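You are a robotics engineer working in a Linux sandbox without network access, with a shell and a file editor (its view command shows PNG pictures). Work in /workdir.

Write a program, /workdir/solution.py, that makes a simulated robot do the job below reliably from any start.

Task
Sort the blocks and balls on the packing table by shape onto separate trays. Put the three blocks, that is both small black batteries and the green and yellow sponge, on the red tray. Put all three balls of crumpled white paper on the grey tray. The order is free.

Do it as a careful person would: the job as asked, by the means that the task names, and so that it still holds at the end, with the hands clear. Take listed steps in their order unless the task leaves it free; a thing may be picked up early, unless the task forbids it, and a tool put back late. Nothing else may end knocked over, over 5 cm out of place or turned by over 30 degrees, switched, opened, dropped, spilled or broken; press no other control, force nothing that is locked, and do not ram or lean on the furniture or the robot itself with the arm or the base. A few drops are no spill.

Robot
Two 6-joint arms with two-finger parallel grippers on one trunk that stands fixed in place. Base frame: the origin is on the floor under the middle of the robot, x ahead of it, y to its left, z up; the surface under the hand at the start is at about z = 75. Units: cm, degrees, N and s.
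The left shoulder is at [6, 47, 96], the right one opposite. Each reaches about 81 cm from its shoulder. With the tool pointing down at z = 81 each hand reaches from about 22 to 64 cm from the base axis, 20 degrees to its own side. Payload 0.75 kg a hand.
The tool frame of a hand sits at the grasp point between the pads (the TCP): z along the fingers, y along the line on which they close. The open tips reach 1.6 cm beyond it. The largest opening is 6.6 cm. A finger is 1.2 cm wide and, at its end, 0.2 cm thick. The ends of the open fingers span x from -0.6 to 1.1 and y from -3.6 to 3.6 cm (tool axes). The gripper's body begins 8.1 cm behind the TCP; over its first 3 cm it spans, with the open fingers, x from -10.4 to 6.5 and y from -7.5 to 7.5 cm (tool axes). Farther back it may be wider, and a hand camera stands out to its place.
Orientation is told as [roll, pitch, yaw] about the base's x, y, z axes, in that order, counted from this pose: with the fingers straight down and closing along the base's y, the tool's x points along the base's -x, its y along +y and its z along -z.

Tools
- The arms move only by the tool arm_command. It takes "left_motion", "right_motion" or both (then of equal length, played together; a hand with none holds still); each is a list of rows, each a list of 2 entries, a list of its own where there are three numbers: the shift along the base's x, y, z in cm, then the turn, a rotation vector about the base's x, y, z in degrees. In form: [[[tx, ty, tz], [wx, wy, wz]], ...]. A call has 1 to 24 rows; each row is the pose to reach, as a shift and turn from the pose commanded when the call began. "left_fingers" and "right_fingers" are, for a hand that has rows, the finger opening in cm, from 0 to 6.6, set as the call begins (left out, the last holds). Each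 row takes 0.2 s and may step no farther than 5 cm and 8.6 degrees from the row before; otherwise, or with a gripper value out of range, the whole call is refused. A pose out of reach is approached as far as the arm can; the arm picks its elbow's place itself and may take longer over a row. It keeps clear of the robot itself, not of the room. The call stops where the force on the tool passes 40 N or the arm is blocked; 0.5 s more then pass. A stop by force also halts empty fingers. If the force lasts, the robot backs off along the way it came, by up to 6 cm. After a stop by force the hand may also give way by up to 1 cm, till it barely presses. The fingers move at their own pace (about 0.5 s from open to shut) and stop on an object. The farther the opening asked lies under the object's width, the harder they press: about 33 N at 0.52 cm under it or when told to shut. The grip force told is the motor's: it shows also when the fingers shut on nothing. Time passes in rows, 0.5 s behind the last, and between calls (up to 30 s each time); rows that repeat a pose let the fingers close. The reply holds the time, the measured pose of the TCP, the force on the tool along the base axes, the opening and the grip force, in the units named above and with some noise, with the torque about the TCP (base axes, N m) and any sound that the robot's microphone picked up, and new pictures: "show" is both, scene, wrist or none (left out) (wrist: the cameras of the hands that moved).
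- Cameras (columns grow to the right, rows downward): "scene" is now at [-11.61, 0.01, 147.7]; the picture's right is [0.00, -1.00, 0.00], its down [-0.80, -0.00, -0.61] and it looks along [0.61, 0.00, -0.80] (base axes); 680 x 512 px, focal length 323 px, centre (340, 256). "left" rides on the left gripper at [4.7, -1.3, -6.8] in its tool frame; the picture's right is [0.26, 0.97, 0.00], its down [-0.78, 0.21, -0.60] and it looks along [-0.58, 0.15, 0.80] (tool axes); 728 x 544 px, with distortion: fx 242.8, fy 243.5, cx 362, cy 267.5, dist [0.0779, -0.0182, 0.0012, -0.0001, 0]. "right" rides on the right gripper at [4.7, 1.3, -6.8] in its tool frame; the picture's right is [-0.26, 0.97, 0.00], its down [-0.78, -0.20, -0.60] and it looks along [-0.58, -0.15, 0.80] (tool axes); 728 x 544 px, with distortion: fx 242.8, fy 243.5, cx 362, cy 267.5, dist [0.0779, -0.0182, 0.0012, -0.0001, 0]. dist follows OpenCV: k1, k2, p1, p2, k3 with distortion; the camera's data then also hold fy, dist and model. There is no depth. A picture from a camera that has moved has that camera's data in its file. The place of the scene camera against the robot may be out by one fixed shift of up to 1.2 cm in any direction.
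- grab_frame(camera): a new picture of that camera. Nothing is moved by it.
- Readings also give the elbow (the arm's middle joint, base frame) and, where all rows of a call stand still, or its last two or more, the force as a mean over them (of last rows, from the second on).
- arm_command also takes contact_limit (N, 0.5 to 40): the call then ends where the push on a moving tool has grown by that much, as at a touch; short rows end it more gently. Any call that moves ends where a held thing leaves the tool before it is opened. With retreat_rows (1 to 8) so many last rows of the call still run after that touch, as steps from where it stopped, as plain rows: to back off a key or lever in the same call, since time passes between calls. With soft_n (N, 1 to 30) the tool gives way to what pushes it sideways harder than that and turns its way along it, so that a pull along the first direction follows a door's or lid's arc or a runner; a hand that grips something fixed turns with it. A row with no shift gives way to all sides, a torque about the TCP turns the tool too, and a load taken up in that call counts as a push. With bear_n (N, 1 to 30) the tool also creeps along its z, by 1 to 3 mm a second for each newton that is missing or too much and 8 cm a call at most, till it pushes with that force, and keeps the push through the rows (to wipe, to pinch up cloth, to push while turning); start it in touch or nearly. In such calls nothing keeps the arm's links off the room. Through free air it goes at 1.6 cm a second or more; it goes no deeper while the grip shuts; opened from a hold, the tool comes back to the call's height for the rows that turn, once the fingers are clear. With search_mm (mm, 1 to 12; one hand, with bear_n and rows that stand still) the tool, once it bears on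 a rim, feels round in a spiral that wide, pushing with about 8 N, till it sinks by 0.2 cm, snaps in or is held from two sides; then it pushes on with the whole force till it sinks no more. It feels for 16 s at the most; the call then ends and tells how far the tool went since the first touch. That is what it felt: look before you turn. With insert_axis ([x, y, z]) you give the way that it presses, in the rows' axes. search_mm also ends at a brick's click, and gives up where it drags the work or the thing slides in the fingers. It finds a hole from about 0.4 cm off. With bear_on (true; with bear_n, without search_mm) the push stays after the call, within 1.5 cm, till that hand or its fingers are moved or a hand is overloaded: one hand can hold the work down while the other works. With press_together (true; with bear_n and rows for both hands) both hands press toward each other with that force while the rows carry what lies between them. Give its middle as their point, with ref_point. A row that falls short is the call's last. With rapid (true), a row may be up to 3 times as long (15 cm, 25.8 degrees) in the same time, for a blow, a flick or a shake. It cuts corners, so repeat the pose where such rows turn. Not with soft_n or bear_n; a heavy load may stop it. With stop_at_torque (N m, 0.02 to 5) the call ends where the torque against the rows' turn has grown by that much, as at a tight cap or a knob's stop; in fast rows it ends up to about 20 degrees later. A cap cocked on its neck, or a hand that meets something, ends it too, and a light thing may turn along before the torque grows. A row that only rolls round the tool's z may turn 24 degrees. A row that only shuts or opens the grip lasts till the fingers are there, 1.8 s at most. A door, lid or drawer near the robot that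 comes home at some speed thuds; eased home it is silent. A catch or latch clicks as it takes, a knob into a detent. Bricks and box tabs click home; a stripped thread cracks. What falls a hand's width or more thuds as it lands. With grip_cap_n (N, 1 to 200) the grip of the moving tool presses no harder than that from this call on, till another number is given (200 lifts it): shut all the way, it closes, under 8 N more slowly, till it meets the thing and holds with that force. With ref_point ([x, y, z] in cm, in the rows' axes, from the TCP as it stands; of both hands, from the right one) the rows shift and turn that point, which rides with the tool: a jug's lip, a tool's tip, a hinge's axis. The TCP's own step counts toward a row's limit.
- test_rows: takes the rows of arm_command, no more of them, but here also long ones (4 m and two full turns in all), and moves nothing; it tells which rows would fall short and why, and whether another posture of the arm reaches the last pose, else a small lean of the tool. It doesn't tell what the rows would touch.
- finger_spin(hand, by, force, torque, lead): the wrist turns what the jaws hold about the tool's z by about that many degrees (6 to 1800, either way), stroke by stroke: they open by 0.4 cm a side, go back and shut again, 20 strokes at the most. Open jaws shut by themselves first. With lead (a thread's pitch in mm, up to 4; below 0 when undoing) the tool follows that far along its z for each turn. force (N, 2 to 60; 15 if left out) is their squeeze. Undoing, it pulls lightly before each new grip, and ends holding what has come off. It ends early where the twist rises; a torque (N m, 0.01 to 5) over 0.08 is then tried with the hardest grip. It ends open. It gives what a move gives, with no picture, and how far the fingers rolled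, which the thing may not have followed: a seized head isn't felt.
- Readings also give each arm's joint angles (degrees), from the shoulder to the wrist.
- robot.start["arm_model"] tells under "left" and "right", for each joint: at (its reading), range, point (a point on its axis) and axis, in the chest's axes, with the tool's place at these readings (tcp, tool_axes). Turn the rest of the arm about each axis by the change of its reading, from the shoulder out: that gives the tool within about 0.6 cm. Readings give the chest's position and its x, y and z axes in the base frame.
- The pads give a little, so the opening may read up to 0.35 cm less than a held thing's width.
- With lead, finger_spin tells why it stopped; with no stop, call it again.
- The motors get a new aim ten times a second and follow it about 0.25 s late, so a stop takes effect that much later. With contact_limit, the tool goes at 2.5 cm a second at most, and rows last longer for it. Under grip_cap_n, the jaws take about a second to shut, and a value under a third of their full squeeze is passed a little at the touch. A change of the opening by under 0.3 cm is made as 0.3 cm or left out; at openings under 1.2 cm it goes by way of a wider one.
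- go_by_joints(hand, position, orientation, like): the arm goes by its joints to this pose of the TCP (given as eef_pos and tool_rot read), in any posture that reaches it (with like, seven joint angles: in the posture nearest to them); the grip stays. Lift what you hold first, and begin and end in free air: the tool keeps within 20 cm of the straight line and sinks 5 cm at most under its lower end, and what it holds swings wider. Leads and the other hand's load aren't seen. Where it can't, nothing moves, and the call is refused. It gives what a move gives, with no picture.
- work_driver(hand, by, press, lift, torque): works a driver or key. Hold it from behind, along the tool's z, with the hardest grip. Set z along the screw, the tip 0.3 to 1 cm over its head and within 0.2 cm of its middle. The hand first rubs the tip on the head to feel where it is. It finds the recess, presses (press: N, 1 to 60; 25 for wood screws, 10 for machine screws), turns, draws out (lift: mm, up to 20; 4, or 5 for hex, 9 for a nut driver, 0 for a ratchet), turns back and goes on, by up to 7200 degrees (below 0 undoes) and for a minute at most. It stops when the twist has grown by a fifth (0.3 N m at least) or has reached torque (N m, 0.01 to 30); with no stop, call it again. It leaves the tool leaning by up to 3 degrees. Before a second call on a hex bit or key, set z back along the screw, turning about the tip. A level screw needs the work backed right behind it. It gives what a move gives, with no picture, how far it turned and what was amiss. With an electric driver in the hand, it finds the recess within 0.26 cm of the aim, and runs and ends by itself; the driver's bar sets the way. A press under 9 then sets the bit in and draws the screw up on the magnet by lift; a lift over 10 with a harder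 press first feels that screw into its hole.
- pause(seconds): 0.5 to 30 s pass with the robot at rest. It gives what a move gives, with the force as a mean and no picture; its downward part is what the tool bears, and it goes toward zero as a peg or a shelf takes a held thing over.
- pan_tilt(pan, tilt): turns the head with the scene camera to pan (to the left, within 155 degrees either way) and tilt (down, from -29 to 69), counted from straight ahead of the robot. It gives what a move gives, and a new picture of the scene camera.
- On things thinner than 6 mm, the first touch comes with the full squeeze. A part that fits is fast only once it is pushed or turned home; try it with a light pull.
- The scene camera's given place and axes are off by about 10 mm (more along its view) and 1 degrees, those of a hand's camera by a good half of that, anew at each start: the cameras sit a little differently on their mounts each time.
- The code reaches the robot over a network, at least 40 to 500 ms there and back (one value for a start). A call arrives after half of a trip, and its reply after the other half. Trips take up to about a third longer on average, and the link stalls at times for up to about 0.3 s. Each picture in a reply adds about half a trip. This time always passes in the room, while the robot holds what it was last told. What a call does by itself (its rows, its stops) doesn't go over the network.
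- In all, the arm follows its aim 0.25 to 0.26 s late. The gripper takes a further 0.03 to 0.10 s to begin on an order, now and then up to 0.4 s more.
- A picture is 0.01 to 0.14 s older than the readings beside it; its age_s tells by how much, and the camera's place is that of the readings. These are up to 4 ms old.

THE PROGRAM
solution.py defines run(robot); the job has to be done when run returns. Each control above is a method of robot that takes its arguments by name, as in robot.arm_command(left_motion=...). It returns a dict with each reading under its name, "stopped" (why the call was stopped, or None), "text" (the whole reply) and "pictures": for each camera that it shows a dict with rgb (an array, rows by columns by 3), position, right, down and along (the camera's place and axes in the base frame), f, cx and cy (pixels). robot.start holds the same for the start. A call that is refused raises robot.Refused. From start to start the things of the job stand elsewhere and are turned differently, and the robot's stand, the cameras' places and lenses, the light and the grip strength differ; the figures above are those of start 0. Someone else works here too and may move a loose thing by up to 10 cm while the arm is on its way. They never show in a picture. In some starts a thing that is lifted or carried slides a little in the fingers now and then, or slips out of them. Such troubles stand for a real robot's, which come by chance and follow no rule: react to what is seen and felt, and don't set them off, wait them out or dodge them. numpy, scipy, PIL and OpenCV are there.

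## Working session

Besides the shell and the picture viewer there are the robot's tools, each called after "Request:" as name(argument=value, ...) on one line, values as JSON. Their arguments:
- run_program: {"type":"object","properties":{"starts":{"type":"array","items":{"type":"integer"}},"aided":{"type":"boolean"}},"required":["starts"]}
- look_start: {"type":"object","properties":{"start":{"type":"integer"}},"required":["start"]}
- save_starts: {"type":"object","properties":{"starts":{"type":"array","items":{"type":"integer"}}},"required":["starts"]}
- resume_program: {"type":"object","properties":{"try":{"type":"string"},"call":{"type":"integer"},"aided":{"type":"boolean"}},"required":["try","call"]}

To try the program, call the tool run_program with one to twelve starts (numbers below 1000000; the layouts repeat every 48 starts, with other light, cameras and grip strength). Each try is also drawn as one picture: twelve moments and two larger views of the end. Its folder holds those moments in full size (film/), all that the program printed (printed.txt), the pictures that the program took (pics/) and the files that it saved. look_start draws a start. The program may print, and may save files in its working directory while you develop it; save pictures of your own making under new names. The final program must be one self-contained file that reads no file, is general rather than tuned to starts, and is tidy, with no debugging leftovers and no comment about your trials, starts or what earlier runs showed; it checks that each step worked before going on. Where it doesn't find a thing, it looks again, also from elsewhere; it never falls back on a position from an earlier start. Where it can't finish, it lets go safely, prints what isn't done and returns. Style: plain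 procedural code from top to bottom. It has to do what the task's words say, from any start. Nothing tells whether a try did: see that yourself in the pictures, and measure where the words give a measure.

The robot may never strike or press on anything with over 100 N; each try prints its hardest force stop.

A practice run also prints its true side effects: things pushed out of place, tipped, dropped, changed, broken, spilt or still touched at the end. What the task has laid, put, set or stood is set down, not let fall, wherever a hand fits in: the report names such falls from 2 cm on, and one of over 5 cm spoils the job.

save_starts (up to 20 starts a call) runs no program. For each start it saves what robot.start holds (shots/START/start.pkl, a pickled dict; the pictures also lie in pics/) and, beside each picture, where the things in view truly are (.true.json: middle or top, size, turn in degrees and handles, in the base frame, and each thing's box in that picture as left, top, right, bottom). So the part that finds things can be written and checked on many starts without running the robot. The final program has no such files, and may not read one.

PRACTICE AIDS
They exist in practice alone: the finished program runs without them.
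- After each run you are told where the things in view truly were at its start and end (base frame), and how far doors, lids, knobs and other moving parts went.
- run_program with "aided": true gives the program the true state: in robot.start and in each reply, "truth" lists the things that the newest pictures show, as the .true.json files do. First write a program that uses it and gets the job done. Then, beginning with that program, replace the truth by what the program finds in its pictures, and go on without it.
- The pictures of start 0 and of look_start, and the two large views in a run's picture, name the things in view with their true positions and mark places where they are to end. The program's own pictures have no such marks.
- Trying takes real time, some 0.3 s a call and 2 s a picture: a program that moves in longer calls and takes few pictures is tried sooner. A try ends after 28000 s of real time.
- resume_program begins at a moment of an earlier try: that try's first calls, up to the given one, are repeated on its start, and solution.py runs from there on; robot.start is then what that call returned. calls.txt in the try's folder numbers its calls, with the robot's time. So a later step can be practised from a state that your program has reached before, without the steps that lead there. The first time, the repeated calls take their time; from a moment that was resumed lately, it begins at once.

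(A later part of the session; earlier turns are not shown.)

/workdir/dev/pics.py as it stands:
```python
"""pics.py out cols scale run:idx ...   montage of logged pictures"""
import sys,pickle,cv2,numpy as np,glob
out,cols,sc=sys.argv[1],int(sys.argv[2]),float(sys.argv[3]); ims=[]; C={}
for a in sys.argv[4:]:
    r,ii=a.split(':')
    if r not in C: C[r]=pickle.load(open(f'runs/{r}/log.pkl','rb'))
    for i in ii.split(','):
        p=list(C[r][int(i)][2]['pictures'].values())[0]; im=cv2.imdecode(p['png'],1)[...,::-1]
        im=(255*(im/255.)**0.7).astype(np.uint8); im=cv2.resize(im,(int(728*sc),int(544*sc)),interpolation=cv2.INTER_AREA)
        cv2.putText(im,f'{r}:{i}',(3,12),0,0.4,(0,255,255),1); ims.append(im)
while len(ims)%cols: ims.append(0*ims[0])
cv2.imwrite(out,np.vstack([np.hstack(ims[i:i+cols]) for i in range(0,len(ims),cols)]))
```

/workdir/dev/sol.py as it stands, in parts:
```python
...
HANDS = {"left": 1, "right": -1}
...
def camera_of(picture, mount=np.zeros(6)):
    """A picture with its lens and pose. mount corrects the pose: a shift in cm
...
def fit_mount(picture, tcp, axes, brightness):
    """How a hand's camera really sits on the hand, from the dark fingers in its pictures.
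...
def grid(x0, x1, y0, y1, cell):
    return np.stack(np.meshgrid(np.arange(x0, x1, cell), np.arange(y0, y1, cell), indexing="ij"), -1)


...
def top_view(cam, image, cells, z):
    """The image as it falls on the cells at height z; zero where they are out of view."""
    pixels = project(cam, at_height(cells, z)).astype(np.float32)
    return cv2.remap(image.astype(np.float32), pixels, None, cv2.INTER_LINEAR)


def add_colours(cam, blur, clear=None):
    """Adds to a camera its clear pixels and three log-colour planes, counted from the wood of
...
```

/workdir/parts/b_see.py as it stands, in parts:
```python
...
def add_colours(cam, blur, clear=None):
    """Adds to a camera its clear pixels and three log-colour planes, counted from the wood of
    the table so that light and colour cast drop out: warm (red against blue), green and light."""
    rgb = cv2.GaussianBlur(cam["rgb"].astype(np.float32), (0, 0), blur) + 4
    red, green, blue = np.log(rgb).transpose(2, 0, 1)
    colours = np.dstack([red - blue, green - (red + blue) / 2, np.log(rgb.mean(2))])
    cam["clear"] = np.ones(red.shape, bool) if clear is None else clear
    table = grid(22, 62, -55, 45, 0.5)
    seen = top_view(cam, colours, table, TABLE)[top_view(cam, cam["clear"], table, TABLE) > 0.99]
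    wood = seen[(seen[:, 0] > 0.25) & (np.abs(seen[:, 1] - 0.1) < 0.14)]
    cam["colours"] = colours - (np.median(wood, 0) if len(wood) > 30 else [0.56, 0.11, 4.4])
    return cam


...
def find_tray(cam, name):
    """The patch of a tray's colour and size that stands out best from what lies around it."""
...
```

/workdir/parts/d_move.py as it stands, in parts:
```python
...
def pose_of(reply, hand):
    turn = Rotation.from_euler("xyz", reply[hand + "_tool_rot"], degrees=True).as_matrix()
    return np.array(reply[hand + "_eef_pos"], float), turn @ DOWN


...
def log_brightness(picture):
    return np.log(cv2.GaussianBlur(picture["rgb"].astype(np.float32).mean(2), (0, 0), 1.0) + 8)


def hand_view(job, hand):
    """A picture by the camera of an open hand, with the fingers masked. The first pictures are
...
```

```bash
cd /workdir; python3 dev/pics.py /tmp/a.png 4 0.5 008_start2:164,172,174,186 008_start4:220,232,234,242 008_start5:223,231,233,243; sed -n '/^PLAN sponge/,/SET_DOWN/p' runs/008_start2/trace.txt | sed -n '9,40p' | cut -c1-150
```

```text
HOME_IN ([26.51, -31.14, 77.5], [94.0, 2.0, 3.6])
  #165 r 3 [-0.0, -0.2, -1.0]  -> [26.44, -31.2, 79.97] F [4.0, 4.0, 8.0] w 6.57 0.0  
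  #166 r 3 [0.1, 0.0, -1.0]  -> [26.57, -31.11, 79.02] F [4.0, 2.0, 8.0] w 6.57 0.1  
  #167 r 3 [-0.1, -0.1, -1.0]  -> [26.67, -31.11, 78.11] F [4.0, 5.0, 9.0] w 6.58 1.0  
  #168 r 2 [-0.2, -0.0, -0.6]  -> [26.59, -31.17, 77.49] F [7.0, 4.0, 9.0] w 6.59 1.3  
  #169 r 6 [0.0, 0.0, 0.0] {'grip_cap_n': 7, 'right_fingers': 0.0} -> [26.16, -31.4, 77.2] F [-3.0, 1.0, 2.0] w 2.48 5.0  
  #170 r 7 [0.0, 0.0, 9.6]  -> [25.63, -31.73, 85.95] F [-2.0, -2.0, -11.0] w 2.48 5.0  
TAKE 77.2
  #171 r 12 [12.6, 22.3, 0.0]  -> [38.38, -9.52, 86.12] F [-12.0, -16.0, -2.0] w 2.48 5.3  
  #172 grab_frame {'camera': 'right'}
LOOK stage [('sponge', [0.02, 0.22, 0.98], None, None)]
  #173 r 4 [6.5, 0.1, -0.8]  -> [44.86, -9.22, 85.2] F [-17.0, -18.0, -2.0] w 2.48 4.6  
  #174 grab_frame {'camera': 'right'}
LOOK hover [('sponge', [0.04, 0.02, 1.0], None, None)]
  #175 r 3 [-0.0, -0.2, -1.0]  -> [45.13, -9.24, 84.58] F [4.0, 5.0, 5.0] w 2.48 5.4  
  #176 r 3 [-0.3, -0.2, -1.0]  -> [44.92, -9.54, 83.7] F [5.0, 5.0, 5.0] w 2.48 4.8  
  #177 r 3 [-0.1, 0.1, -1.0]  -> [44.72, -9.69, 82.33] F [-15.0, -16.0, 1.0] w 2.48 5.2  
  #178 r 3 [0.1, 0.3, -1.0]  -> [45.04, -9.34, 81.81] F [-3.0, -4.0, 6.0] w 2.48 4.9  
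  #179 r 3 [-0.2, -0.1, -1.0]  -> [45.04, -9.24, 81.14] F [0.0, -2.0, 7.0] w 2.46 5.0  
  #180 r 3 [-0.2, -0.2, -1.0]  -> [44.9, -9.39, 80.21] F [0.0, -2.0, 8.0] w 2.46 4.9  
  #181 r 3 [-0.0, -0.0, -1.0]  -> [44.98, -9.38, 79.42] F [8.0, 6.0, 9.0] w 2.34 5.7  
  #182 r 3 [-0.1, -0.1, -1.0]  -> [44.95, -9.4, 78.63] F [3.0, 1.0, 9.0] w 2.39 4.8  
  #183 r 3 [-0.1, -0.0, -1.0]  -> [44.89, -9.35, 77.86] F [-3.0, -5.0, 11.0] w 2.32 5.0  
  #184 r 2 [-0.0, -0.1, -0.6]  -> [44.95, -9.33, 77.5] F [8.0, 7.0, 13.0] w 2.32 4.6  
  #185 r 1 [-0.1, -0.1, -0.2]  -> [44.78, -9.5, 77.1] F [-9.0, -9.0, 11.0] w 2.27 5.5  
  #186 grab_frame {'camera': 'right'}
LOOK down [('sponge', [1.42, 0.2, 2.5], None, None)]
  #187 r 3 [0.0, 0.0, 0.0] {'right_fingers': 6.6} -> [44.77, -9.52, 77.11] F [7.0, 4.0, 15.0] w 6.45 0.1  
  #188 r 9 [0.0, 0.0, 8.9]  -> [43.78, -10.31, 82.23] F [-4.0, -3.0, -9.0] w 6.59 0.0  
SET_DOWN True
```

View /tmp/a.png

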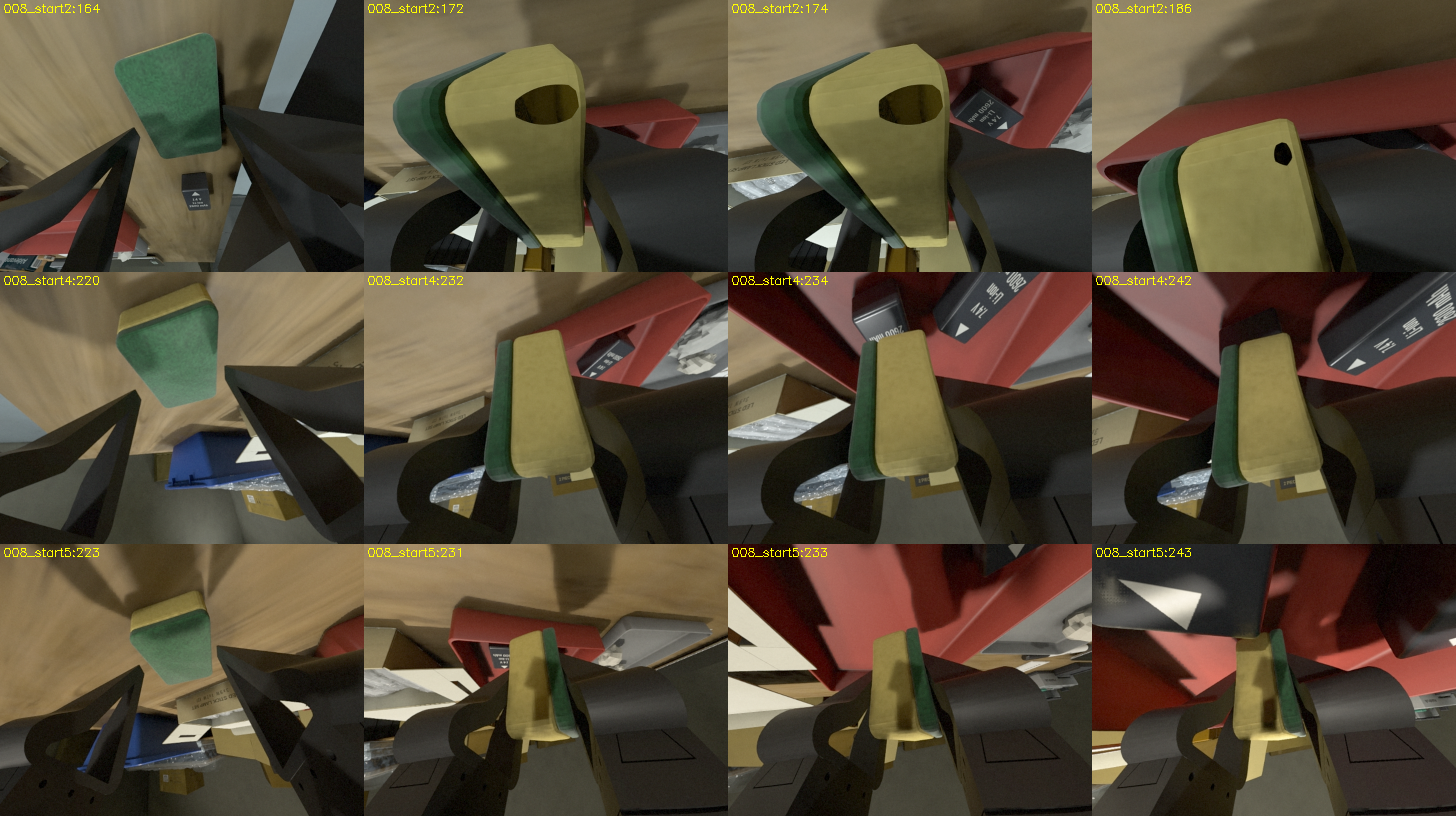

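```bash
cd /workdir; sed -n '166,171p' runs/008_start2/calls.txt | cut -c1-200; cat > solution.py <<'E'
import numpy as np
def run(robot):
    still=[[[0,0,0],[0,0,0]]]*3
    for w in (None,6.2,5.8,5.4,5.0,4.6,4.2,3.8):
        k={} if w is None else dict(right_fingers=w,grip_cap_n=200)
        r=robot.arm_command(right_motion=still,show="wrist",**k)
        s=[t for t in r['truth'] if t['name']=='sponge']
        print(w,r['right_width'],r['right_grasp_force'],r['right_eef_pos'],s and s[0]['centre'])
        if w is None: print(s)
E
```

```text
166 285.1 s arm_command
167 286.5 s arm_command
168 287.7 s arm_command
169 292.5 s arm_command
170 294.7 s arm_command
171 297.9 s arm_command
```

Request:
resume_program(try="008_start2", call=168, aided=true)

```text
start 2: the program ran to its end; ended at 300 s after 8 calls; force stops 0; side effects: sponge tipped; sponge is still touched; picture: runs/009_start2/film.png
truly, at the start (base frame, cm): printer battery middle [25.5, -15.3, 76.5], turned -175.0 degrees; red tray top [60.0, -5.0, 75.3], turned -90.0 degrees; printer battery middle [32.6, 9.0, 76.5], turned -63.0 degrees; sponge middle [26.5, -31.1, 76.6]; crumpled wrapper middle [30.5, 19.3, 77.0], turned -99.0 degrees; grey tray top [58.0, 16.5, 75.4], turned -90.0 degrees; paper ball middle [25.2, -2.9, 77.2], turned -121.0 degrees; paper ball middle [37.0, 29.1, 77.2], turned -17.0 degrees; green pass sticker middle [50.0, 30.1, 75.1], turned -90.0 degrees; green pass sticker middle [55.0, 30.5, 75.1], turned -80.0 degrees; sticker sheet middle [55.0, 30.5, 75.0], turned -86.0 degrees; parcel scale tare button middle [48.8, 44.0, 76.9], slid to -0.0 (shut 0.0, open 0.2); grey tray middle [58.0, 16.5, 76.5], turned -90.0 degrees; green pass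 sticker middle [60.0, 30.8, 75.1], turned -70.0 degrees; mailer box left flap middle [60.7, -20.4, 80.8], turned to 180.1 degrees (shut 0.0, open 180.0); red tray middle [60.0, -5.0, 77.5], turned -90.0 degrees
truly, at the end (base frame, cm): printer battery middle [25.5, -15.3, 76.5], turned -175.0 degrees; red tray top [59.3, -4.9, 75.3], turned -90.0 degrees; printer battery middle [48.8, -0.3, 76.9], turned -40.0 degrees; sponge middle [26.3, -31.6, 78.3]; crumpled wrapper middle [54.1, 12.1, 77.4], turned -33.0 degrees; grey tray top [57.4, 16.6, 75.3], turned -90.0 degrees; paper ball middle [51.4, 20.6, 77.6], turned -167.0 degrees; paper ball middle [60.8, 20.4, 77.7], turned -44.0 degrees; parcel scale tare button middle [48.8, 44.0, 76.9], slid to -0.0 (shut 0.0, open 0.2); short wrapped lamp middle [59.3, -32.3, 77.4], turned -88.0 degrees; long wrapped lamp middle [60.6, -27.3, 77.4], turned -89.0 degrees; mailer box middle [60.9, -34.2, 78.0], turned -88.0 degrees; long wrapped lamp middle [61.1, -36.5, 77.4], turned -88.0 degrees; mailer box left flap middle [60.7, -20.4, 80.8], turned to 180.1 degrees (shut 0.0, open 180.0); long wrapped lamp middle [61.8, -41.2, 77.4], turned -88.0 degrees; parcel scale middle [59.5, 51.5, 75.9], turned -90.0 degrees
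truly, parts that move: parcel scale tare button slides from 0 (shut) to 2 (open) mm: -0 at the start, -0 to -0 on the way, -0 at the end; mailer box left flap turns from 0 (shut) to 180 (open) degrees: 180.1 at the start, 180.1 to 180.1 on the way, 180.1 at the end; mailer box right flap turns from 0 (shut) to 180 (open) degrees: 152 at the start, 152 to 152 on the way, 152 at the end
None 6.57 0.0 [26.34, -31.37, 77.33] [27.0, -31.4, 78.3]
[{'name': 'sponge', 'centre': [27.0, -31.4, 78.3], 'corners': [[28.7, -26.8, 80.1], [25.6, -26.7, 76.3], [25.4, -36.0, 76.4], [28.4, -36.1, 80.2]], 'top_z': 81.5}]
6.2 6.16 0.1 [26.3, -31.39, 77.31] [27.1, -31.4, 78.3]
5.8 5.75 0.1 [26.25, -31.4, 77.28] [27.1, -31.4, 78.3]
5.4 5.36 0.0 [26.22, -31.43, 77.25] [27.1, -31.4, 78.3]
5.0 4.96 0.5 [26.19, -31.43, 77.21] [27.0, -31.4, 78.2]
4.6 4.56 0.5 [26.16, -31.44, 77.2] [26.8, -31.5, 78.3]
4.2 4.16 0.0 [26.11, -31.49, 77.2] [26.5, -31.5, 78.3]
3.8 3.77 0.0 [26.08, -31.51, 77.2] [26.3, -31.6, 78.3]
```

```bash
cd /workdir; cat > solution.py <<'E'
import numpy as np
def run(robot):
    r=robot.start
    for i in range(8):
        r=robot.arm_command(right_motion=[[[0,0,-0.25*(i>0)],[0,0,0]],[[0,0,-0.5*(i>0)],[0,0,0]]],show="wrist")
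        s=[t for t in r['truth'] if t['name']=='sponge']
        print(r['right_width'],r['right_grasp_force'],r['right_eef_pos'],r['right_tool_rot'],r['right_wrist_force'][2],s and (s[0]['corners'],s[0]['top_z']))
E
```

```text
(no output)
```

Request:
resume_program(try="008_start2", call=164, aided=true)

```text
start 2: the program ran to its end; ended at 293 s after 8 calls; force stops 0; side effects: sponge is still touched; picture: runs/010_start2/film.png
truly, at the start (base frame, cm): printer battery middle [25.5, -15.3, 76.5], turned -175.0 degrees; red tray top [60.0, -5.0, 75.3], turned -90.0 degrees; printer battery middle [32.6, 9.0, 76.5], turned -63.0 degrees; sponge middle [26.5, -31.1, 76.6]; crumpled wrapper middle [30.5, 19.3, 77.0], turned -99.0 degrees; grey tray top [58.0, 16.5, 75.4], turned -90.0 degrees; paper ball middle [25.2, -2.9, 77.2], turned -121.0 degrees; paper ball middle [37.0, 29.1, 77.2], turned -17.0 degrees; green pass sticker middle [50.0, 30.1, 75.1], turned -90.0 degrees; green pass sticker middle [55.0, 30.5, 75.1], turned -80.0 degrees; sticker sheet middle [55.0, 30.5, 75.0], turned -86.0 degrees; parcel scale tare button middle [48.8, 44.0, 76.9], slid to -0.0 (shut 0.0, open 0.2); grey tray middle [58.0, 16.5, 76.5], turned -90.0 degrees; green pass sticker middle [60.0, 30.8, 75.1], turned -70.0 degrees; mailer box left flap middle [60.7, -20.4, 80.8], turned to 180.1 degrees (shut 0.0, open 180.0); red tray middle [60.0, -5.0, 77.5], turned -90.0 degrees
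truly, at the end (base frame, cm): printer battery middle [25.5, -15.3, 76.5], turned -175.0 degrees; red tray top [59.3, -4.9, 75.3], turned -90.0 degrees; printer battery middle [48.8, -0.3, 76.9], turned -40.0 degrees; sponge middle [26.5, -31.1, 76.6]; crumpled wrapper middle [54.1, 12.1, 77.4], turned -33.0 degrees; grey tray top [57.4, 16.6, 75.3], turned -90.0 degrees; paper ball middle [51.4, 20.6, 77.6], turned -167.0 degrees; paper ball middle [60.8, 20.4, 77.7], turned -44.0 degrees; parcel scale tare button middle [48.8, 44.0, 76.9], slid to -0.0 (shut 0.0, open 0.2); short wrapped lamp middle [59.3, -32.3, 77.4], turned -88.0 degrees; long wrapped lamp middle [60.6, -27.3, 77.4], turned -89.0 degrees; mailer box middle [60.9, -34.2, 78.0], turned -88.0 degrees; long wrapped lamp middle [61.1, -36.5, 77.4], turned -88.0 degrees; mailer box left flap middle [60.7, -20.4, 80.8], turned to 180.1 degrees (shut 0.0, open 180.0); long wrapped lamp middle [61.8, -41.2, 77.4], turned -88.0 degrees; parcel scale middle [59.5, 51.5, 75.9], turned -90.0 degrees
truly, parts that move: parcel scale tare button slides from 0 (shut) to 2 (open) mm: -0 at the start, -0 to -0 on the way, -0 at the end; mailer box left flap turns from 0 (shut) to 180 (open) degrees: 180.1 at the start, 180.1 to 180.1 on the way, 180.1 at the end; mailer box right flap turns from 0 (shut) to 180 (open) degrees: 152 at the start, 152 to 152 on the way, 152 at the end
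6.57 0.0 [26.47, -31.06, 80.81] [-0.1, -1.9, 94.7] 7.5 ([[30.1, -35.1, 76.7], [28.8, -26.2, 77.9], [22.9, -27.1, 75.3], [24.2, -36.0, 75.3]], 78.2)
6.57 0.1 [26.45, -31.01, 80.4] [-0.1, -1.9, 94.2] 8.0 ([[30.1, -35.1, 76.7], [28.8, -26.2, 77.9], [22.9, -27.1, 75.3], [24.2, -36.0, 75.3]], 78.2)
6.57 0.1 [26.48, -31.01, 79.95] [-0.1, -1.9, 94.2] 7.9 ([[30.1, -35.1, 76.7], [28.8, -26.2, 77.9], [22.9, -27.1, 75.3], [24.2, -36.0, 75.3]], 78.2)
6.57 0.1 [26.45, -31.1, 79.47] [-0.1, -1.8, 94.2] 7.3 ([[30.1, -35.1, 77.9], [28.8, -26.2, 77.9], [22.9, -27.1, 75.3], [24.2, -36.0, 75.3]], 78.2)
6.57 0.0 [26.48, -31.07, 78.94] [-0.1, -1.8, 94.2] 6.4 ([[30.1, -35.1, 76.7], [28.8, -26.2, 77.9], [22.9, -27.1, 75.3], [24.2, -36.0, 75.3]], 78.2)
6.57 0.1 [26.49, -31.07, 78.46] [-0.1, -1.8, 94.1] 6.1 ([[30.1, -35.1, 76.7], [28.8, -26.2, 77.9], [22.9, -27.1, 76.7], [24.2, -36.0, 75.3]], 78.2)
6.57 0.0 [26.47, -31.07, 77.97] [-0.1, -1.8, 94.0] 6.8 ([[30.1, -35.1, 75.3], [28.8, -26.2, 75.3], [22.9, -27.1, 76.7], [24.2, -36.0, 75.3]], 78.2)
6.57 0.1 [26.47, -31.07, 77.45] [-0.2, -1.9, 94.2] 6.8 ([[30.1, -35.1, 75.3], [28.8, -26.3, 75.3], [22.9, -27.1, 76.7], [24.1, -36.0, 75.3]], 78.2)
```

```bash
cd /workdir; cat > solution.py <<'E'
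import numpy as np
def run(robot):
    r=robot.start
    def show(r,tag):
        s=[t for t in r['truth'] if t['name']=='sponge']
        print(tag,r['right_width'],r['right_grasp_force'],r['right_eef_pos'],r['right_wrist_force'][2],s and (s[0]['centre'],s[0]['top_z']))
    robot.arm_command(right_motion=[[[0,0,-0.25*(i+1)],[0,0,0]] for i in range(14)])
    still=[[[0,0,0],[0,0,0]]]*3
    for w in (None,6.0,5.6,5.2,4.8,4.4,4.0,3.5):
        k={} if w is None else dict(right_fingers=w,grip_cap_n=200)
        show(robot.arm_command(right_motion=still,show="wrist",**k),w)
    show(robot.arm_command(right_motion=still,show="wrist",right_fingers=6.6),'open')
    show(robot.arm_command(right_motion=still*2,show="wrist",right_fingers=0,grip_cap_n=7),'cap7')
    show(robot.arm_command(right_motion=[[[0,0,1.5*(i+1)],[0,0,0]] for i in range(6)],show="wrist"),'lift')
E
```

```text
(no output)
```

Request:
resume_program(try="008_start2", call=164, aided=true)

```text
start 2: the program ran to its end; ended at 304 s after 12 calls; force stops 0; side effects: sponge is still touched; picture: runs/011_start2/film.png
truly, at the start (base frame, cm): printer battery middle [25.5, -15.3, 76.5], turned -175.0 degrees; red tray top [60.0, -5.0, 75.3], turned -90.0 degrees; printer battery middle [32.6, 9.0, 76.5], turned -63.0 degrees; sponge middle [26.5, -31.1, 76.6]; crumpled wrapper middle [30.5, 19.3, 77.0], turned -99.0 degrees; grey tray top [58.0, 16.5, 75.4], turned -90.0 degrees; paper ball middle [25.2, -2.9, 77.2], turned -121.0 degrees; paper ball middle [37.0, 29.1, 77.2], turned -17.0 degrees; green pass sticker middle [50.0, 30.1, 75.1], turned -90.0 degrees; green pass sticker middle [55.0, 30.5, 75.1], turned -80.0 degrees; sticker sheet middle [55.0, 30.5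, 75.0], turned -86.0 degrees; parcel scale tare button middle [48.8, 44.0, 76.9], slid to -0.0 (shut 0.0, open 0.2); grey tray middle [58.0, 16.5, 76.5], turned -90.0 degrees; green pass sticker middle [60.0, 30.8, 75.1], turned -70.0 degrees; mailer box left flap middle [60.7, -20.4, 80.8], turned to 180.1 degrees (shut 0.0, open 180.0); red tray middle [60.0, -5.0, 77.5], turned -90.0 degrees
truly, at the end (base frame, cm): printer battery middle [25.5, -15.3, 76.5], turned -175.0 degrees; red tray top [59.3, -4.9, 75.3], turned -90.0 degrees; printer battery middle [48.8, -0.3, 76.9], turned -40.0 degrees; sponge middle [26.1, -31.3, 84.9]; crumpled wrapper middle [54.1, 12.1, 77.4], turned -33.0 degrees; grey tray top [57.4, 16.6, 75.3], turned -90.0 degrees; paper ball middle [51.4, 20.6, 77.6], turned -167.0 degrees; paper ball middle [60.8, 20.4, 77.7], turned -44.0 degrees; parcel scale tare button middle [48.8, 44.0, 76.9], slid to -0.0 (shut 0.0, open 0.2); short wrapped lamp middle [59.3, -32.3, 77.4], turned -88.0 degrees; long wrapped lamp middle [60.6, -27.3, 77.4], turned -89.0 degrees; mailer box middle [60.9, -34.2, 78.0], turned -88.0 degrees; long wrapped lamp middle [61.1, -36.5, 77.4], turned -88.0 degrees; mailer box left flap middle [60.7, -20.4, 80.8], turned to 180.1 degrees (shut 0.0, open 180.0); long wrapped lamp middle [61.8, -41.2, 77.4], turned -88.0 degrees; parcel scale middle [59.5, 51.5, 75.9], turned -90.0 degrees
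truly, parts that move: parcel scale tare button slides from 0 (shut) to 2 (open) mm: -0 at the start, -0 to -0 on the way, -0 at the end; mailer box left flap turns from 0 (shut) to 180 (open) degrees: 180.1 at the start, 180.1 to 180.1 on the way, 180.1 at the end
None 6.57 0.5 [26.45, -31.05, 77.45] 7.8 ([26.5, -31.1, 76.6], 78.2)
6.0 6.01 1.4 [26.41, -31.08, 77.42] 5.5 ([26.4, -31.1, 76.6], 78.2)
5.6 5.42 3.6 [26.38, -31.12, 77.4] 5.1 ([26.4, -31.2, 76.6], 78.2)
5.2 5.15 4.4 [26.37, -31.12, 77.39] -0.1 ([26.3, -31.2, 76.6], 78.2)
4.8 4.72 5.4 [26.37, -31.1, 77.4] -0.5 ([26.4, -31.2, 76.6], 78.2)
4.4 4.33 7.0 [26.38, -31.09, 77.4] -0.6 ([26.4, -31.1, 76.6], 78.3)
4.0 4.14 5.9 [26.38, -31.07, 77.41] 0.4 ([26.3, -31.1, 76.6], 78.3)
3.5 3.36 9.4 [26.4, -31.05, 77.39] 1.7 ([26.4, -31.1, 76.6], 78.3)
open 6.57 0.0 [26.41, -31.03, 77.4] 0.1 ([26.4, -31.1, 76.6], 78.2)
cap7 5.1 4.5 [26.42, -31.04, 77.4] -0.4 ([26.4, -31.1, 76.6], 78.2)
lift 5.08 4.4 [26.12, -31.25, 85.71] -10.9 ([26.1, -31.3, 84.8], 86.5)
```

```bash
cd /workdir; grep -nE 'grab_frame|SIGHT|HOME_IN|TAKE' runs/008_start5/trace.txt | sed -n '9,14p' | cut -c1-120; echo; tac runs/008_start5/trace.txt | sed -n '1,34p' | tac | cut -c1-150; echo;  grep -B3 -A1 -m3 'SIGHT None' runs/008_start6/trace.txt | cut -c1-150;  grep -B1 'SIGHT.*\[2[12]\.' runs/008_start6/trace.txt | cut -c1-150 | head -12
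```

```text
34:HOME_IN None
40:  #28 grab_frame {'camera': 'left'}
41:SIGHT ball[40.72, 26.67]y-72 5.0x4.7 b-3.5 h0.00
42:HOME_IN None
47:  #32 grab_frame {'camera': 'left'}
48:SIGHT ball[40.56, 26.48]y-73 5.0x4.7 b-3.0 h0.00

HOME_IN None
PLAN long ball[24.47, 21.53]y-62 9.7x5.3 b-1.4 h0.03 left via=None cost 4.2 grip [-61.5, -10.0] put [53.7, 20.7] [-31.4, 0.0]
  #344 l 1 [0.0, 0.0, 0.8]  -> [26.98, 17.78, 88.3] F [-4.0, 5.0, -4.0] w 6.6 0.0  
  #345 l 2 [-1.6, 2.1, 3.0] {'left_fingers': 6.6} -> [25.64, 19.48, 91.02] F [8.0, -11.0, -3.0] w 6.6 0.0  
  #346 l 2 [-0.3, 0.4, -2.7]  -> [25.38, 19.97, 89.57] F [2.0, -2.0, 5.0] w 6.6 0.1  
  #347 l 2 [0.0, -0.1, -1.2]  -> [25.33, 20.05, 88.25] F [-4.0, 4.0, 4.0] w 6.6 0.1  
  #348 grab_frame {'camera': 'left'}
SIGHT long ball[24.63, 21.33]y-60 9.7x5.2 b-0.7 h0.00
  #349 l 5 [-0.3, 0.6, -6.3]  -> [25.23, 20.37, 82.14] F [1.0, -2.0, 6.0] w 6.6 0.0  
  #350 grab_frame {'camera': 'left'}
SIGHT long ball[22.67, 21.27]y-48 11.6x7.1 b-4.3 h0.12
HOME_IN ([22.5, 21.12, 77.5], [-48.0, -10.0, 4.5])
  #351 l 6 [-2.3, 0.2, -0.6]  -> [22.78, 21.15, 80.76] F [6.0, -7.0, -2.0] w 6.6 0.1  
  #352 l 2 [0.2, -0.6, 0.7]  -> [22.81, 20.92, 81.03] F [2.0, -2.0, -8.0] w 6.6 0.0  
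  #353 l 2 [0.2, -0.3, 0.5]  -> [22.99, 20.53, 81.39] F [0.0, 1.0, -7.0] w 6.6 0.1  
  #354 l 3 [-0.1, 0.2, -1.0]  -> [23.21, 20.18, 81.26] F [4.0, -5.0, 1.0] w 6.6 0.2  
  #355 l 3 [-0.4, 0.6, -1.0]  -> [22.89, 20.55, 80.63] F [0.0, -2.0, 6.0] w 6.6 0.1  
  #356 l 3 [-0.1, 0.3, -1.0]  -> [22.76, 20.74, 80.04] F [2.0, -1.0, 5.0] w 6.6 0.0  
  #357 l 3 [-0.1, 0.2, -1.0]  -> [22.75, 20.76, 80.03] F [2.0, -2.0, 6.0] w 6.6 0.1  
  #358 l 3 [-0.1, 0.2, -1.0]  -> [22.74, 20.78, 80.01] F [1.0, -1.0, 6.0] w 6.6 0.1  
  #359 l 3 [-0.1, 0.1, -1.0]  -> [22.73, 20.79, 80.0] F [0.0, -1.0, 5.0] w 6.6 0.0  
  #360 l 3 [-0.0, 0.1, -1.0]  -> [22.73, 20.8, 79.99] F [2.0, -1.0, 5.0] w 6.6 0.0  
  #361 l 3 [-0.1, 0.1, -1.0]  -> [22.72, 20.81, 79.98] F [0.0, -1.0, 5.0] w 6.6 0.1  
  #362 l 3 [-0.0, 0.1, -1.0]  -> [22.71, 20.82, 79.97] F [0.0, -1.0, 5.0] w 6.6 0.1  
  #363 l 3 [-0.0, 0.1, -1.0]  -> [22.71, 20.83, 79.96] F [-0.0, -0.0, 4.0] w 6.6 0.1  
  #364 l 3 [-0.0, 0.1, -1.0]  -> [22.7, 20.84, 79.95] F [-0.0, 0.0, 5.0] w 6.6 0.1  
  #365 l 3 [-0.0, 0.1, -1.0]  -> [22.7, 20.85, 79.94] F [-1.0, 1.0, 4.0] w 6.6 0.0  
  #366 l 3 [-0.0, 0.1, -1.0]  -> [22.69, 20.86, 79.94] F [-0.0, -0.0, 4.0] w 6.6 0.0  
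  #367 l 3 [-0.0, 0.1, -1.0]  -> [22.68, 20.87, 79.93] F [-0.0, 0.0, 5.0] w 6.6 0.0  
  #368 l 3 [-0.0, 0.1, -1.0]  -> [22.68, 20.88, 79.92] F [-0.0, 0.0, 4.0] w 6.6 0.1  
  #369 l 3 [-0.0, 0.1, -1.0]  -> [22.68, 20.88, 79.91] F [-1.0, 2.0, 4.0] w 6.6 0.1  
TAKE None
  #370 l 5 [0.0, 0.0, 9.1]  -> [22.46, 21.15, 87.8] F [-0.0, 0.0, -9.0] w 6.6 0.0  
  #371 l 9 [10.5, 30.8, 15.2] {'left_fingers': 6.6} -> [33.26, 51.11, 103.96] F [-10.0, -2.0, -6.0] w 6.6 0.1  

  #231 l 2 [-0.3, 0.4, -2.8]  -> [25.26, 19.85, 89.09] F [1.0, -1.0, 7.0] w 6.59 0.1  
  #232 l 2 [0.0, 0.0, -1.3]  -> [25.22, 19.97, 87.81] F [3.0, -0.0, 6.0] w 6.59 0.0  
  #233 grab_frame {'camera': 'left'}
SIGHT None
HOME_IN None
--
  #248 l 2 [0.0, 0.1, -2.6]  -> [25.86, 19.71, 89.17] F [1.0, -2.0, 7.0] w 6.59 0.1  
  #249 l 2 [-0.4, 0.3, -1.6]  -> [25.51, 20.07, 87.57] F [2.0, -1.0, 5.0] w 6.59 0.1  
  #250 grab_frame {'camera': 'left'}
SIGHT None
HOME_IN None
--
  #265 l 2 [0.0, -0.0, -2.7]  -> [25.86, 19.47, 89.42] F [2.0, -1.0, 6.0] w 6.59 0.1  
  #266 l 2 [-0.4, 0.4, -1.6]  -> [25.44, 19.79, 87.86] F [1.0, -1.0, 6.0] w 6.59 0.0  
  #267 grab_frame {'camera': 'left'}
SIGHT None
HOME_IN None
  #58 grab_frame {'camera': 'left'}
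SIGHT battery[22.49, 17.83]y24 8.1x5.0 b1.0 h0.00
--
  #97 grab_frame {'camera': 'left'}
SIGHT battery[22.53, 17.84]y20 8.0x5.1 b0.8 h0.00
--
  #138 grab_frame {'camera': 'left'}
SIGHT battery[22.54, 17.83]y19 7.9x5.1 b1.2 h0.00
--
  #186 grab_frame {'camera': 'left'}
SIGHT battery[22.5, 17.82]y21 7.9x5.0 b0.9 h0.00
--
```

```bash
cd /workdir; python3 dev/pics.py /tmp/a.png 3 0.66 008_start5:348,350,20 008_start6:233,58,20; python3 - <<'E'
import pickle
L=pickle.load(open('/workdir/runs/008_start5/log.pkl','rb'))
print(L[360][2]['text'][-700:])
E
```

```text
les: [56.5, 18.2, 0.0, 121.6, 2.0, 49.7, 7.1]
left_elbow: [14.3, 34.49, 122.59]
left hand out of reach, approached as far as the arm can: row 1 (row 1: the arm would meet the robot's body; short by 0.3 cm and 0.0 degrees)
right_eef_pos: [32.69, -51.97, 104.22]
right_tool_rot: [0.3, -0.9, 0.1]
right_wrist_force: [0.8, -0.6, -0.1]
right_wrist_torque: [-0.04, 0.0, 0.02]
right_width: 6.56
right_grasp_force: 0.1
right_joint angles: [-10.9, -16.9, 0.0, 111.3, 0.4, 84.9, -11.1]
right_elbow: [3.01, -46.41, 126.4]
left joints allow a turn about the tool's z of: [0.0, -100.0]
chest position: [0.0, 0.02, 95.99]
chest axes: [[1.0, 0.0, 0.0], [0.0, 1.0, 0.0], [0.0, 0.0, 1.0]]
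head pan, tilt: [-0.1, 53.9]Traceback (most recent call last):
  File "/workdir/dev/pics.py", line 8, in <module>
    p=list(C[r][int(i)][2]['pictures'].values())[0]; im=cv2.imdecode(p['png'],1)[...,::-1]
      ~~~~~~~~~~~~~~~~~~~~~~~~~~~~~~~~~~~~~~~~~~^^^
IndexError: list index out of range
```

View /tmp/a.png

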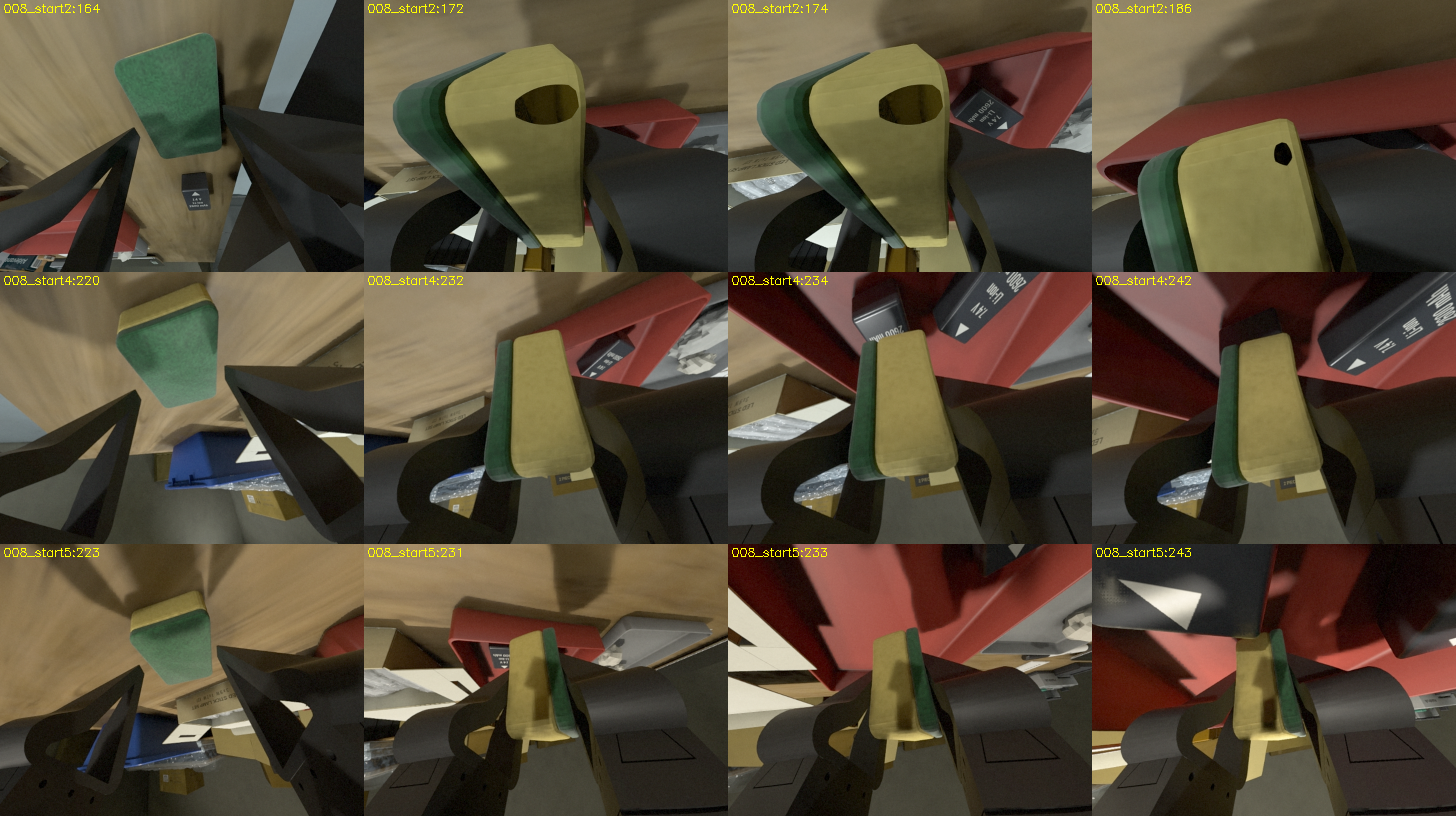

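```bash
cd /workdir; a=$(grep "'scene'" runs/008_start5/trace.txt | sed -n 2p | tr -dc 0-9); b=$(grep "'scene'" runs/008_start6/trace.txt | sed -n 2p | tr -dc 0-9); python3 dev/pics.py /tmp/a.png 3 0.66 008_start5:348,350,$a 008_start6:233,58,$b
```

```text
(no output)
```

View /tmp/a.png

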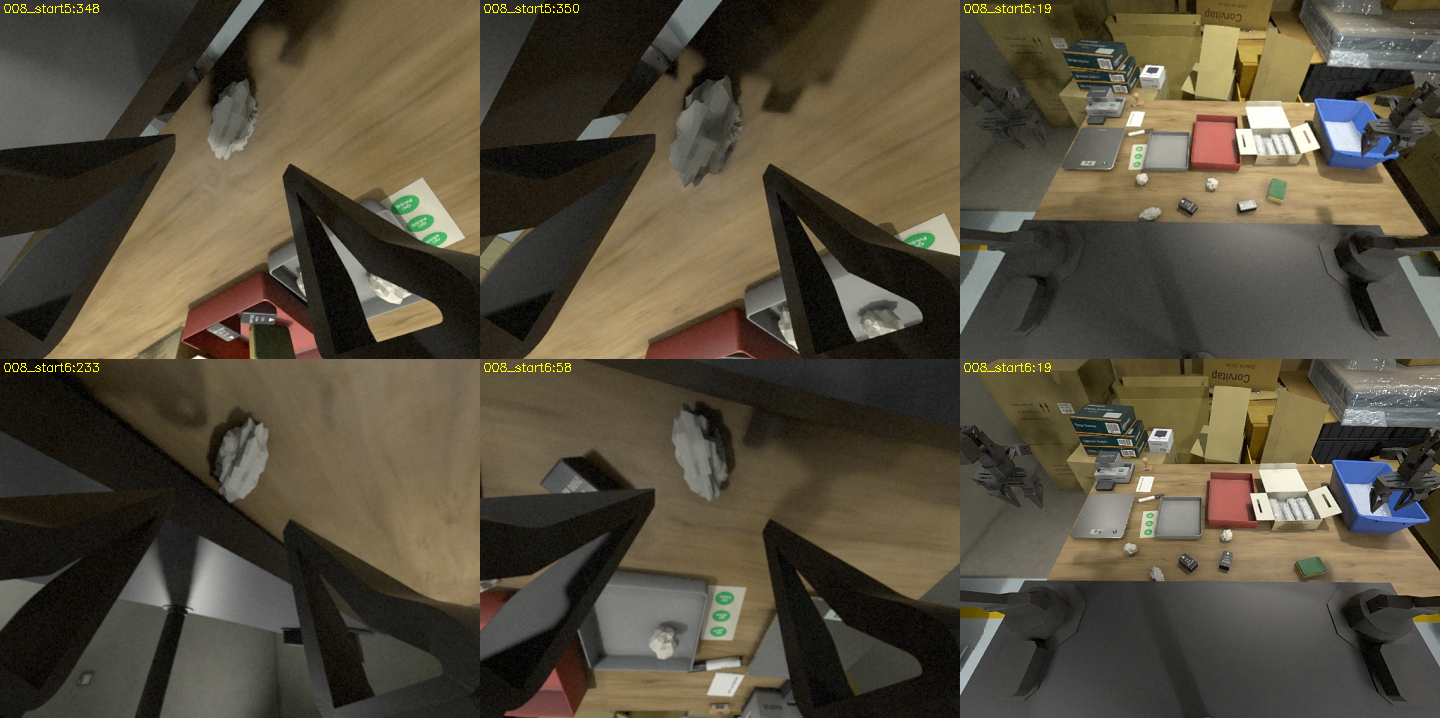

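```bash
cd /workdir; cat > dev/lib.py <<'E'
import sys,pickle,glob,json,time
for f in ('0_head','a_camera','b_see','c_plan','d_move'): exec(open(f'/workdir/parts/{f}.py').read())
np.set_printoptions(suppress=True,linewidth=200,precision=2)
_C={}
def log(r):
    if r not in _C:
        _C.clear(); _C[r]=pickle.load(open(f'/workdir/runs/{r}/log.pkl','rb'))
    return _C[r]
def pic(r,i,c=None):
    P=log(r)[i][2]['pictures']; c=c or list(P)[0]; p=dict(P[c]); p['rgb']=cv2.imdecode(p['png'],1); return c,p
def reading(r,i):
    return next(log(r)[k][2] for k in range(i,-1,-1) if 'left_eef_pos' in log(r)[k][2])
_M={}
def mounts(r):
    if r not in _M:
        _M[r]={}
        for h in HANDS:
            ii=[i for i,(n,k,d) in enumerate(log(r)) if h in d['pictures'] and reading(r,i)[h+'_width']>6.5][:4]
            if not ii: continue
            _M[r][h]=fit_mount(pic(r,ii[-1],h)[1],*pose_of(reading(r,ii[-1]),h),np.mean([log_brightness(pic(r,i,h)[1]) for i in ii],0))[0]
    return _M[r]
class Fake:
    def __init__(s,c,p): s.c,s.p=c,p
    def grab_frame(s,camera): return {'pictures':{s.c:s.p}}
def view(r,i):
    c,p=pic(r,i)
    if c=='scene': return add_colours(camera_of(p),0.7)
    job={'robot':Fake(c,p),'reply':reading(r,i),'mount':mounts(r),'frames':{c:[0]*9}}
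    return hand_view(job,c)
KN={'printer battery':'battery','sponge':'sponge','paper ball':'ball','crumpled wrapper':'long ball'}
def truth(r,i): return [t for t in log(r)[i][2].get('truth',[]) if t['name'] in KN]
def g8(im,g=0.7): return (255*(np.clip(im,0,255)/255.)**g).astype(np.uint8)[...,::-1]
def sheet(out,ims,cols):
    ims=list(ims)
    while len(ims)%cols: ims.append(0*ims[0])
    cv2.imwrite(out,np.vstack([np.hstack(ims[i:i+cols]) for i in range(0,len(ims),cols)]))
E
cat > dev/v1.py <<'E'
exec(open('/workdir/dev/lib.py').read())
ims=[]
for r,i,(x,y) in [('008_start5',348,(24,20)),('008_start5',350,(24,20)),('008_start6',233,(22.6,18)),('008_start6',58,(22.6,18))]:
    cam=view(r,i); cells=grid(x-12,x+12,y-12,y+12,0.08)
    col=top_view(cam,cam['colours'],cells,78); rgb=top_view(cam,cam['rgb'],cells,78); cl=top_view(cam,cam['clear'],cells,78)>.99
    w=np.clip(128+col[...,0]*250,0,255); l=np.clip(128+col[...,2]*60,0,255)
    m=np.dstack([(col[...,0]<-.25)*255,cl*100,(col[...,2]>-.5)*255]).astype(np.uint8)
    ims+=[g8(rgb),np.dstack([w]*3).astype(np.uint8),np.dstack([l]*3).astype(np.uint8),m]
    p=cam['rgb']; print(r,i,np.percentile(p.reshape(-1,3),[1,5],axis=0).tolist())
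sheet('/tmp/a.png',ims,4)
print(pic('008_start5',350)[1]['rgb'][45:65,340:360].mean((0,1)),pic('008_start5',350)[1]['rgb'][300:320,340:360].mean((0,1)))
E
python3 dev/v1.py
```

```text
008_start5 348 [[2.0, 1.0, 0.0], [6.0, 5.0, 2.0]]
008_start5 350 [[1.0, 1.0, 0.0], [5.0, 3.0, 1.0]]
008_start6 233 [[2.0, 1.0, 0.0], [4.0, 3.0, 1.0]]
008_start6 58 [[1.0, 1.0, 0.0], [4.0, 4.0, 2.0]]
[4.06 3.16 1.7 ] [101.11  83.49  55.02]
```

View /tmp/a.png

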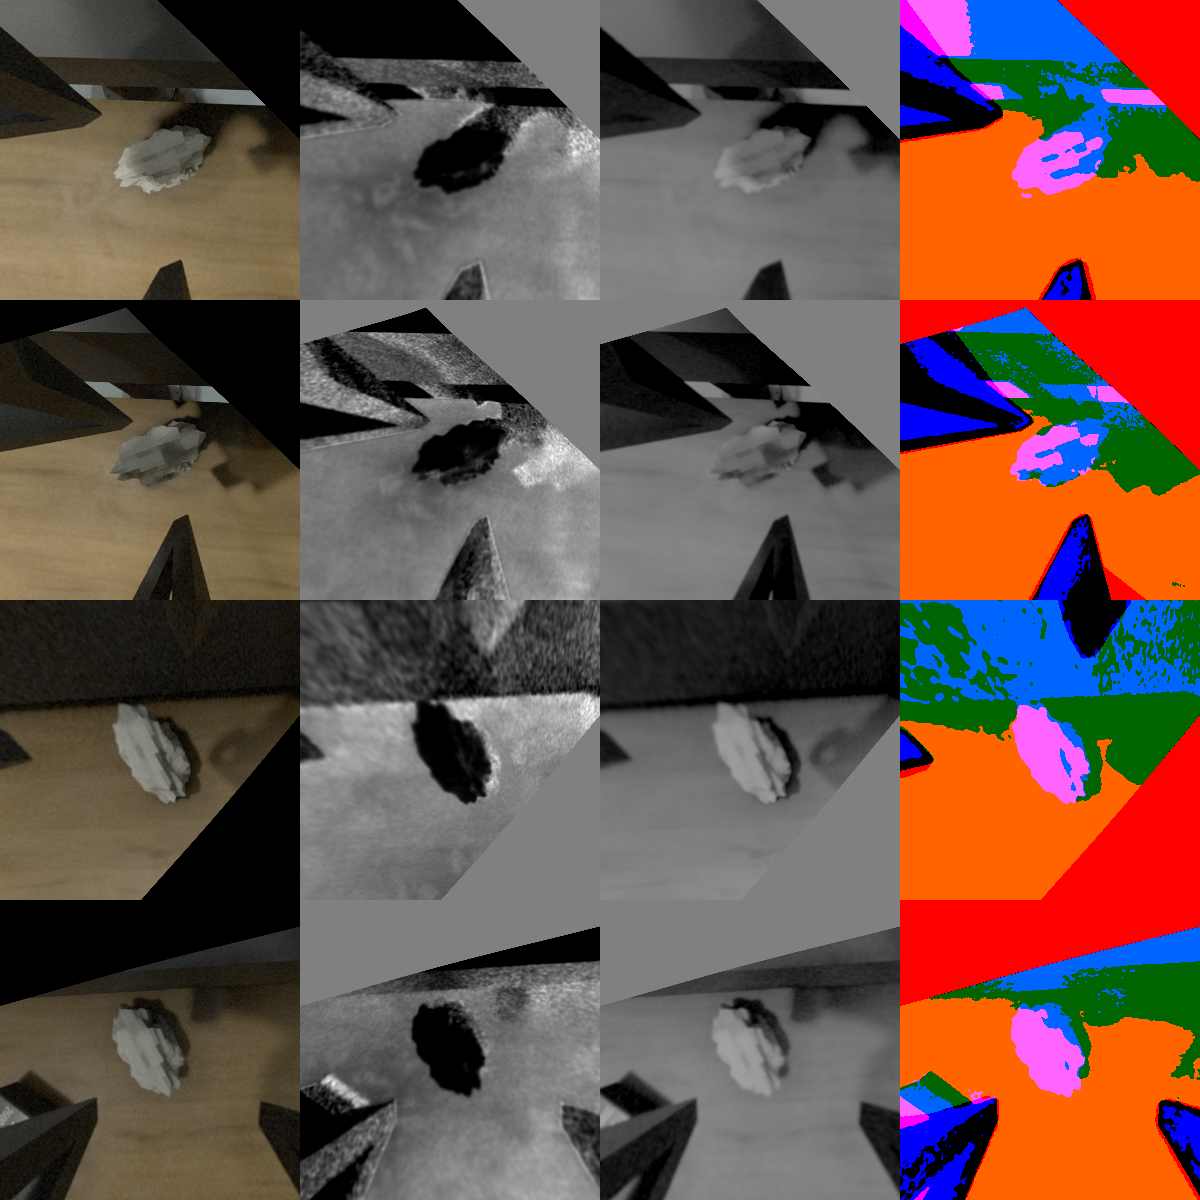

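```bash
cd /workdir; sed -i 's/(0, 0), blur) + 4$/(0, 0), blur) + 0.7/' parts/b_see.py; cat > dev/v2.py <<'E'
exec(open('/workdir/dev/lib.py').read())
ims=[]
for r in ['008_start2','008_start4','008_start5','008_start6']:
    i=[k for k,(n,_,d) in enumerate(log(r)) if 'scene' in d['pictures']][-1]
    cam=view(r,i); t=find_tray(cam,'grey'); x,y=t['at']
    cells=grid(x-17,x+19,y-34,y+14,0.13)[::-1,::-1]
    col=top_view(cam,cam['colours'],cells,77); rgb=top_view(cam,cam['rgb'],cells,77)
    w=np.clip(200+col[...,0]*250,0,255); l=np.clip(128+col[...,2]*90,0,255); g=np.clip(128+col[...,1]*500,0,255)
    ims+=[g8(rgb,1)]+[np.dstack([a]*3).astype(np.uint8) for a in (w,g,l)]
sheet('/tmp/a.png',ims,4)
E
python3 dev/v2.py
```

```text
(no output)
```

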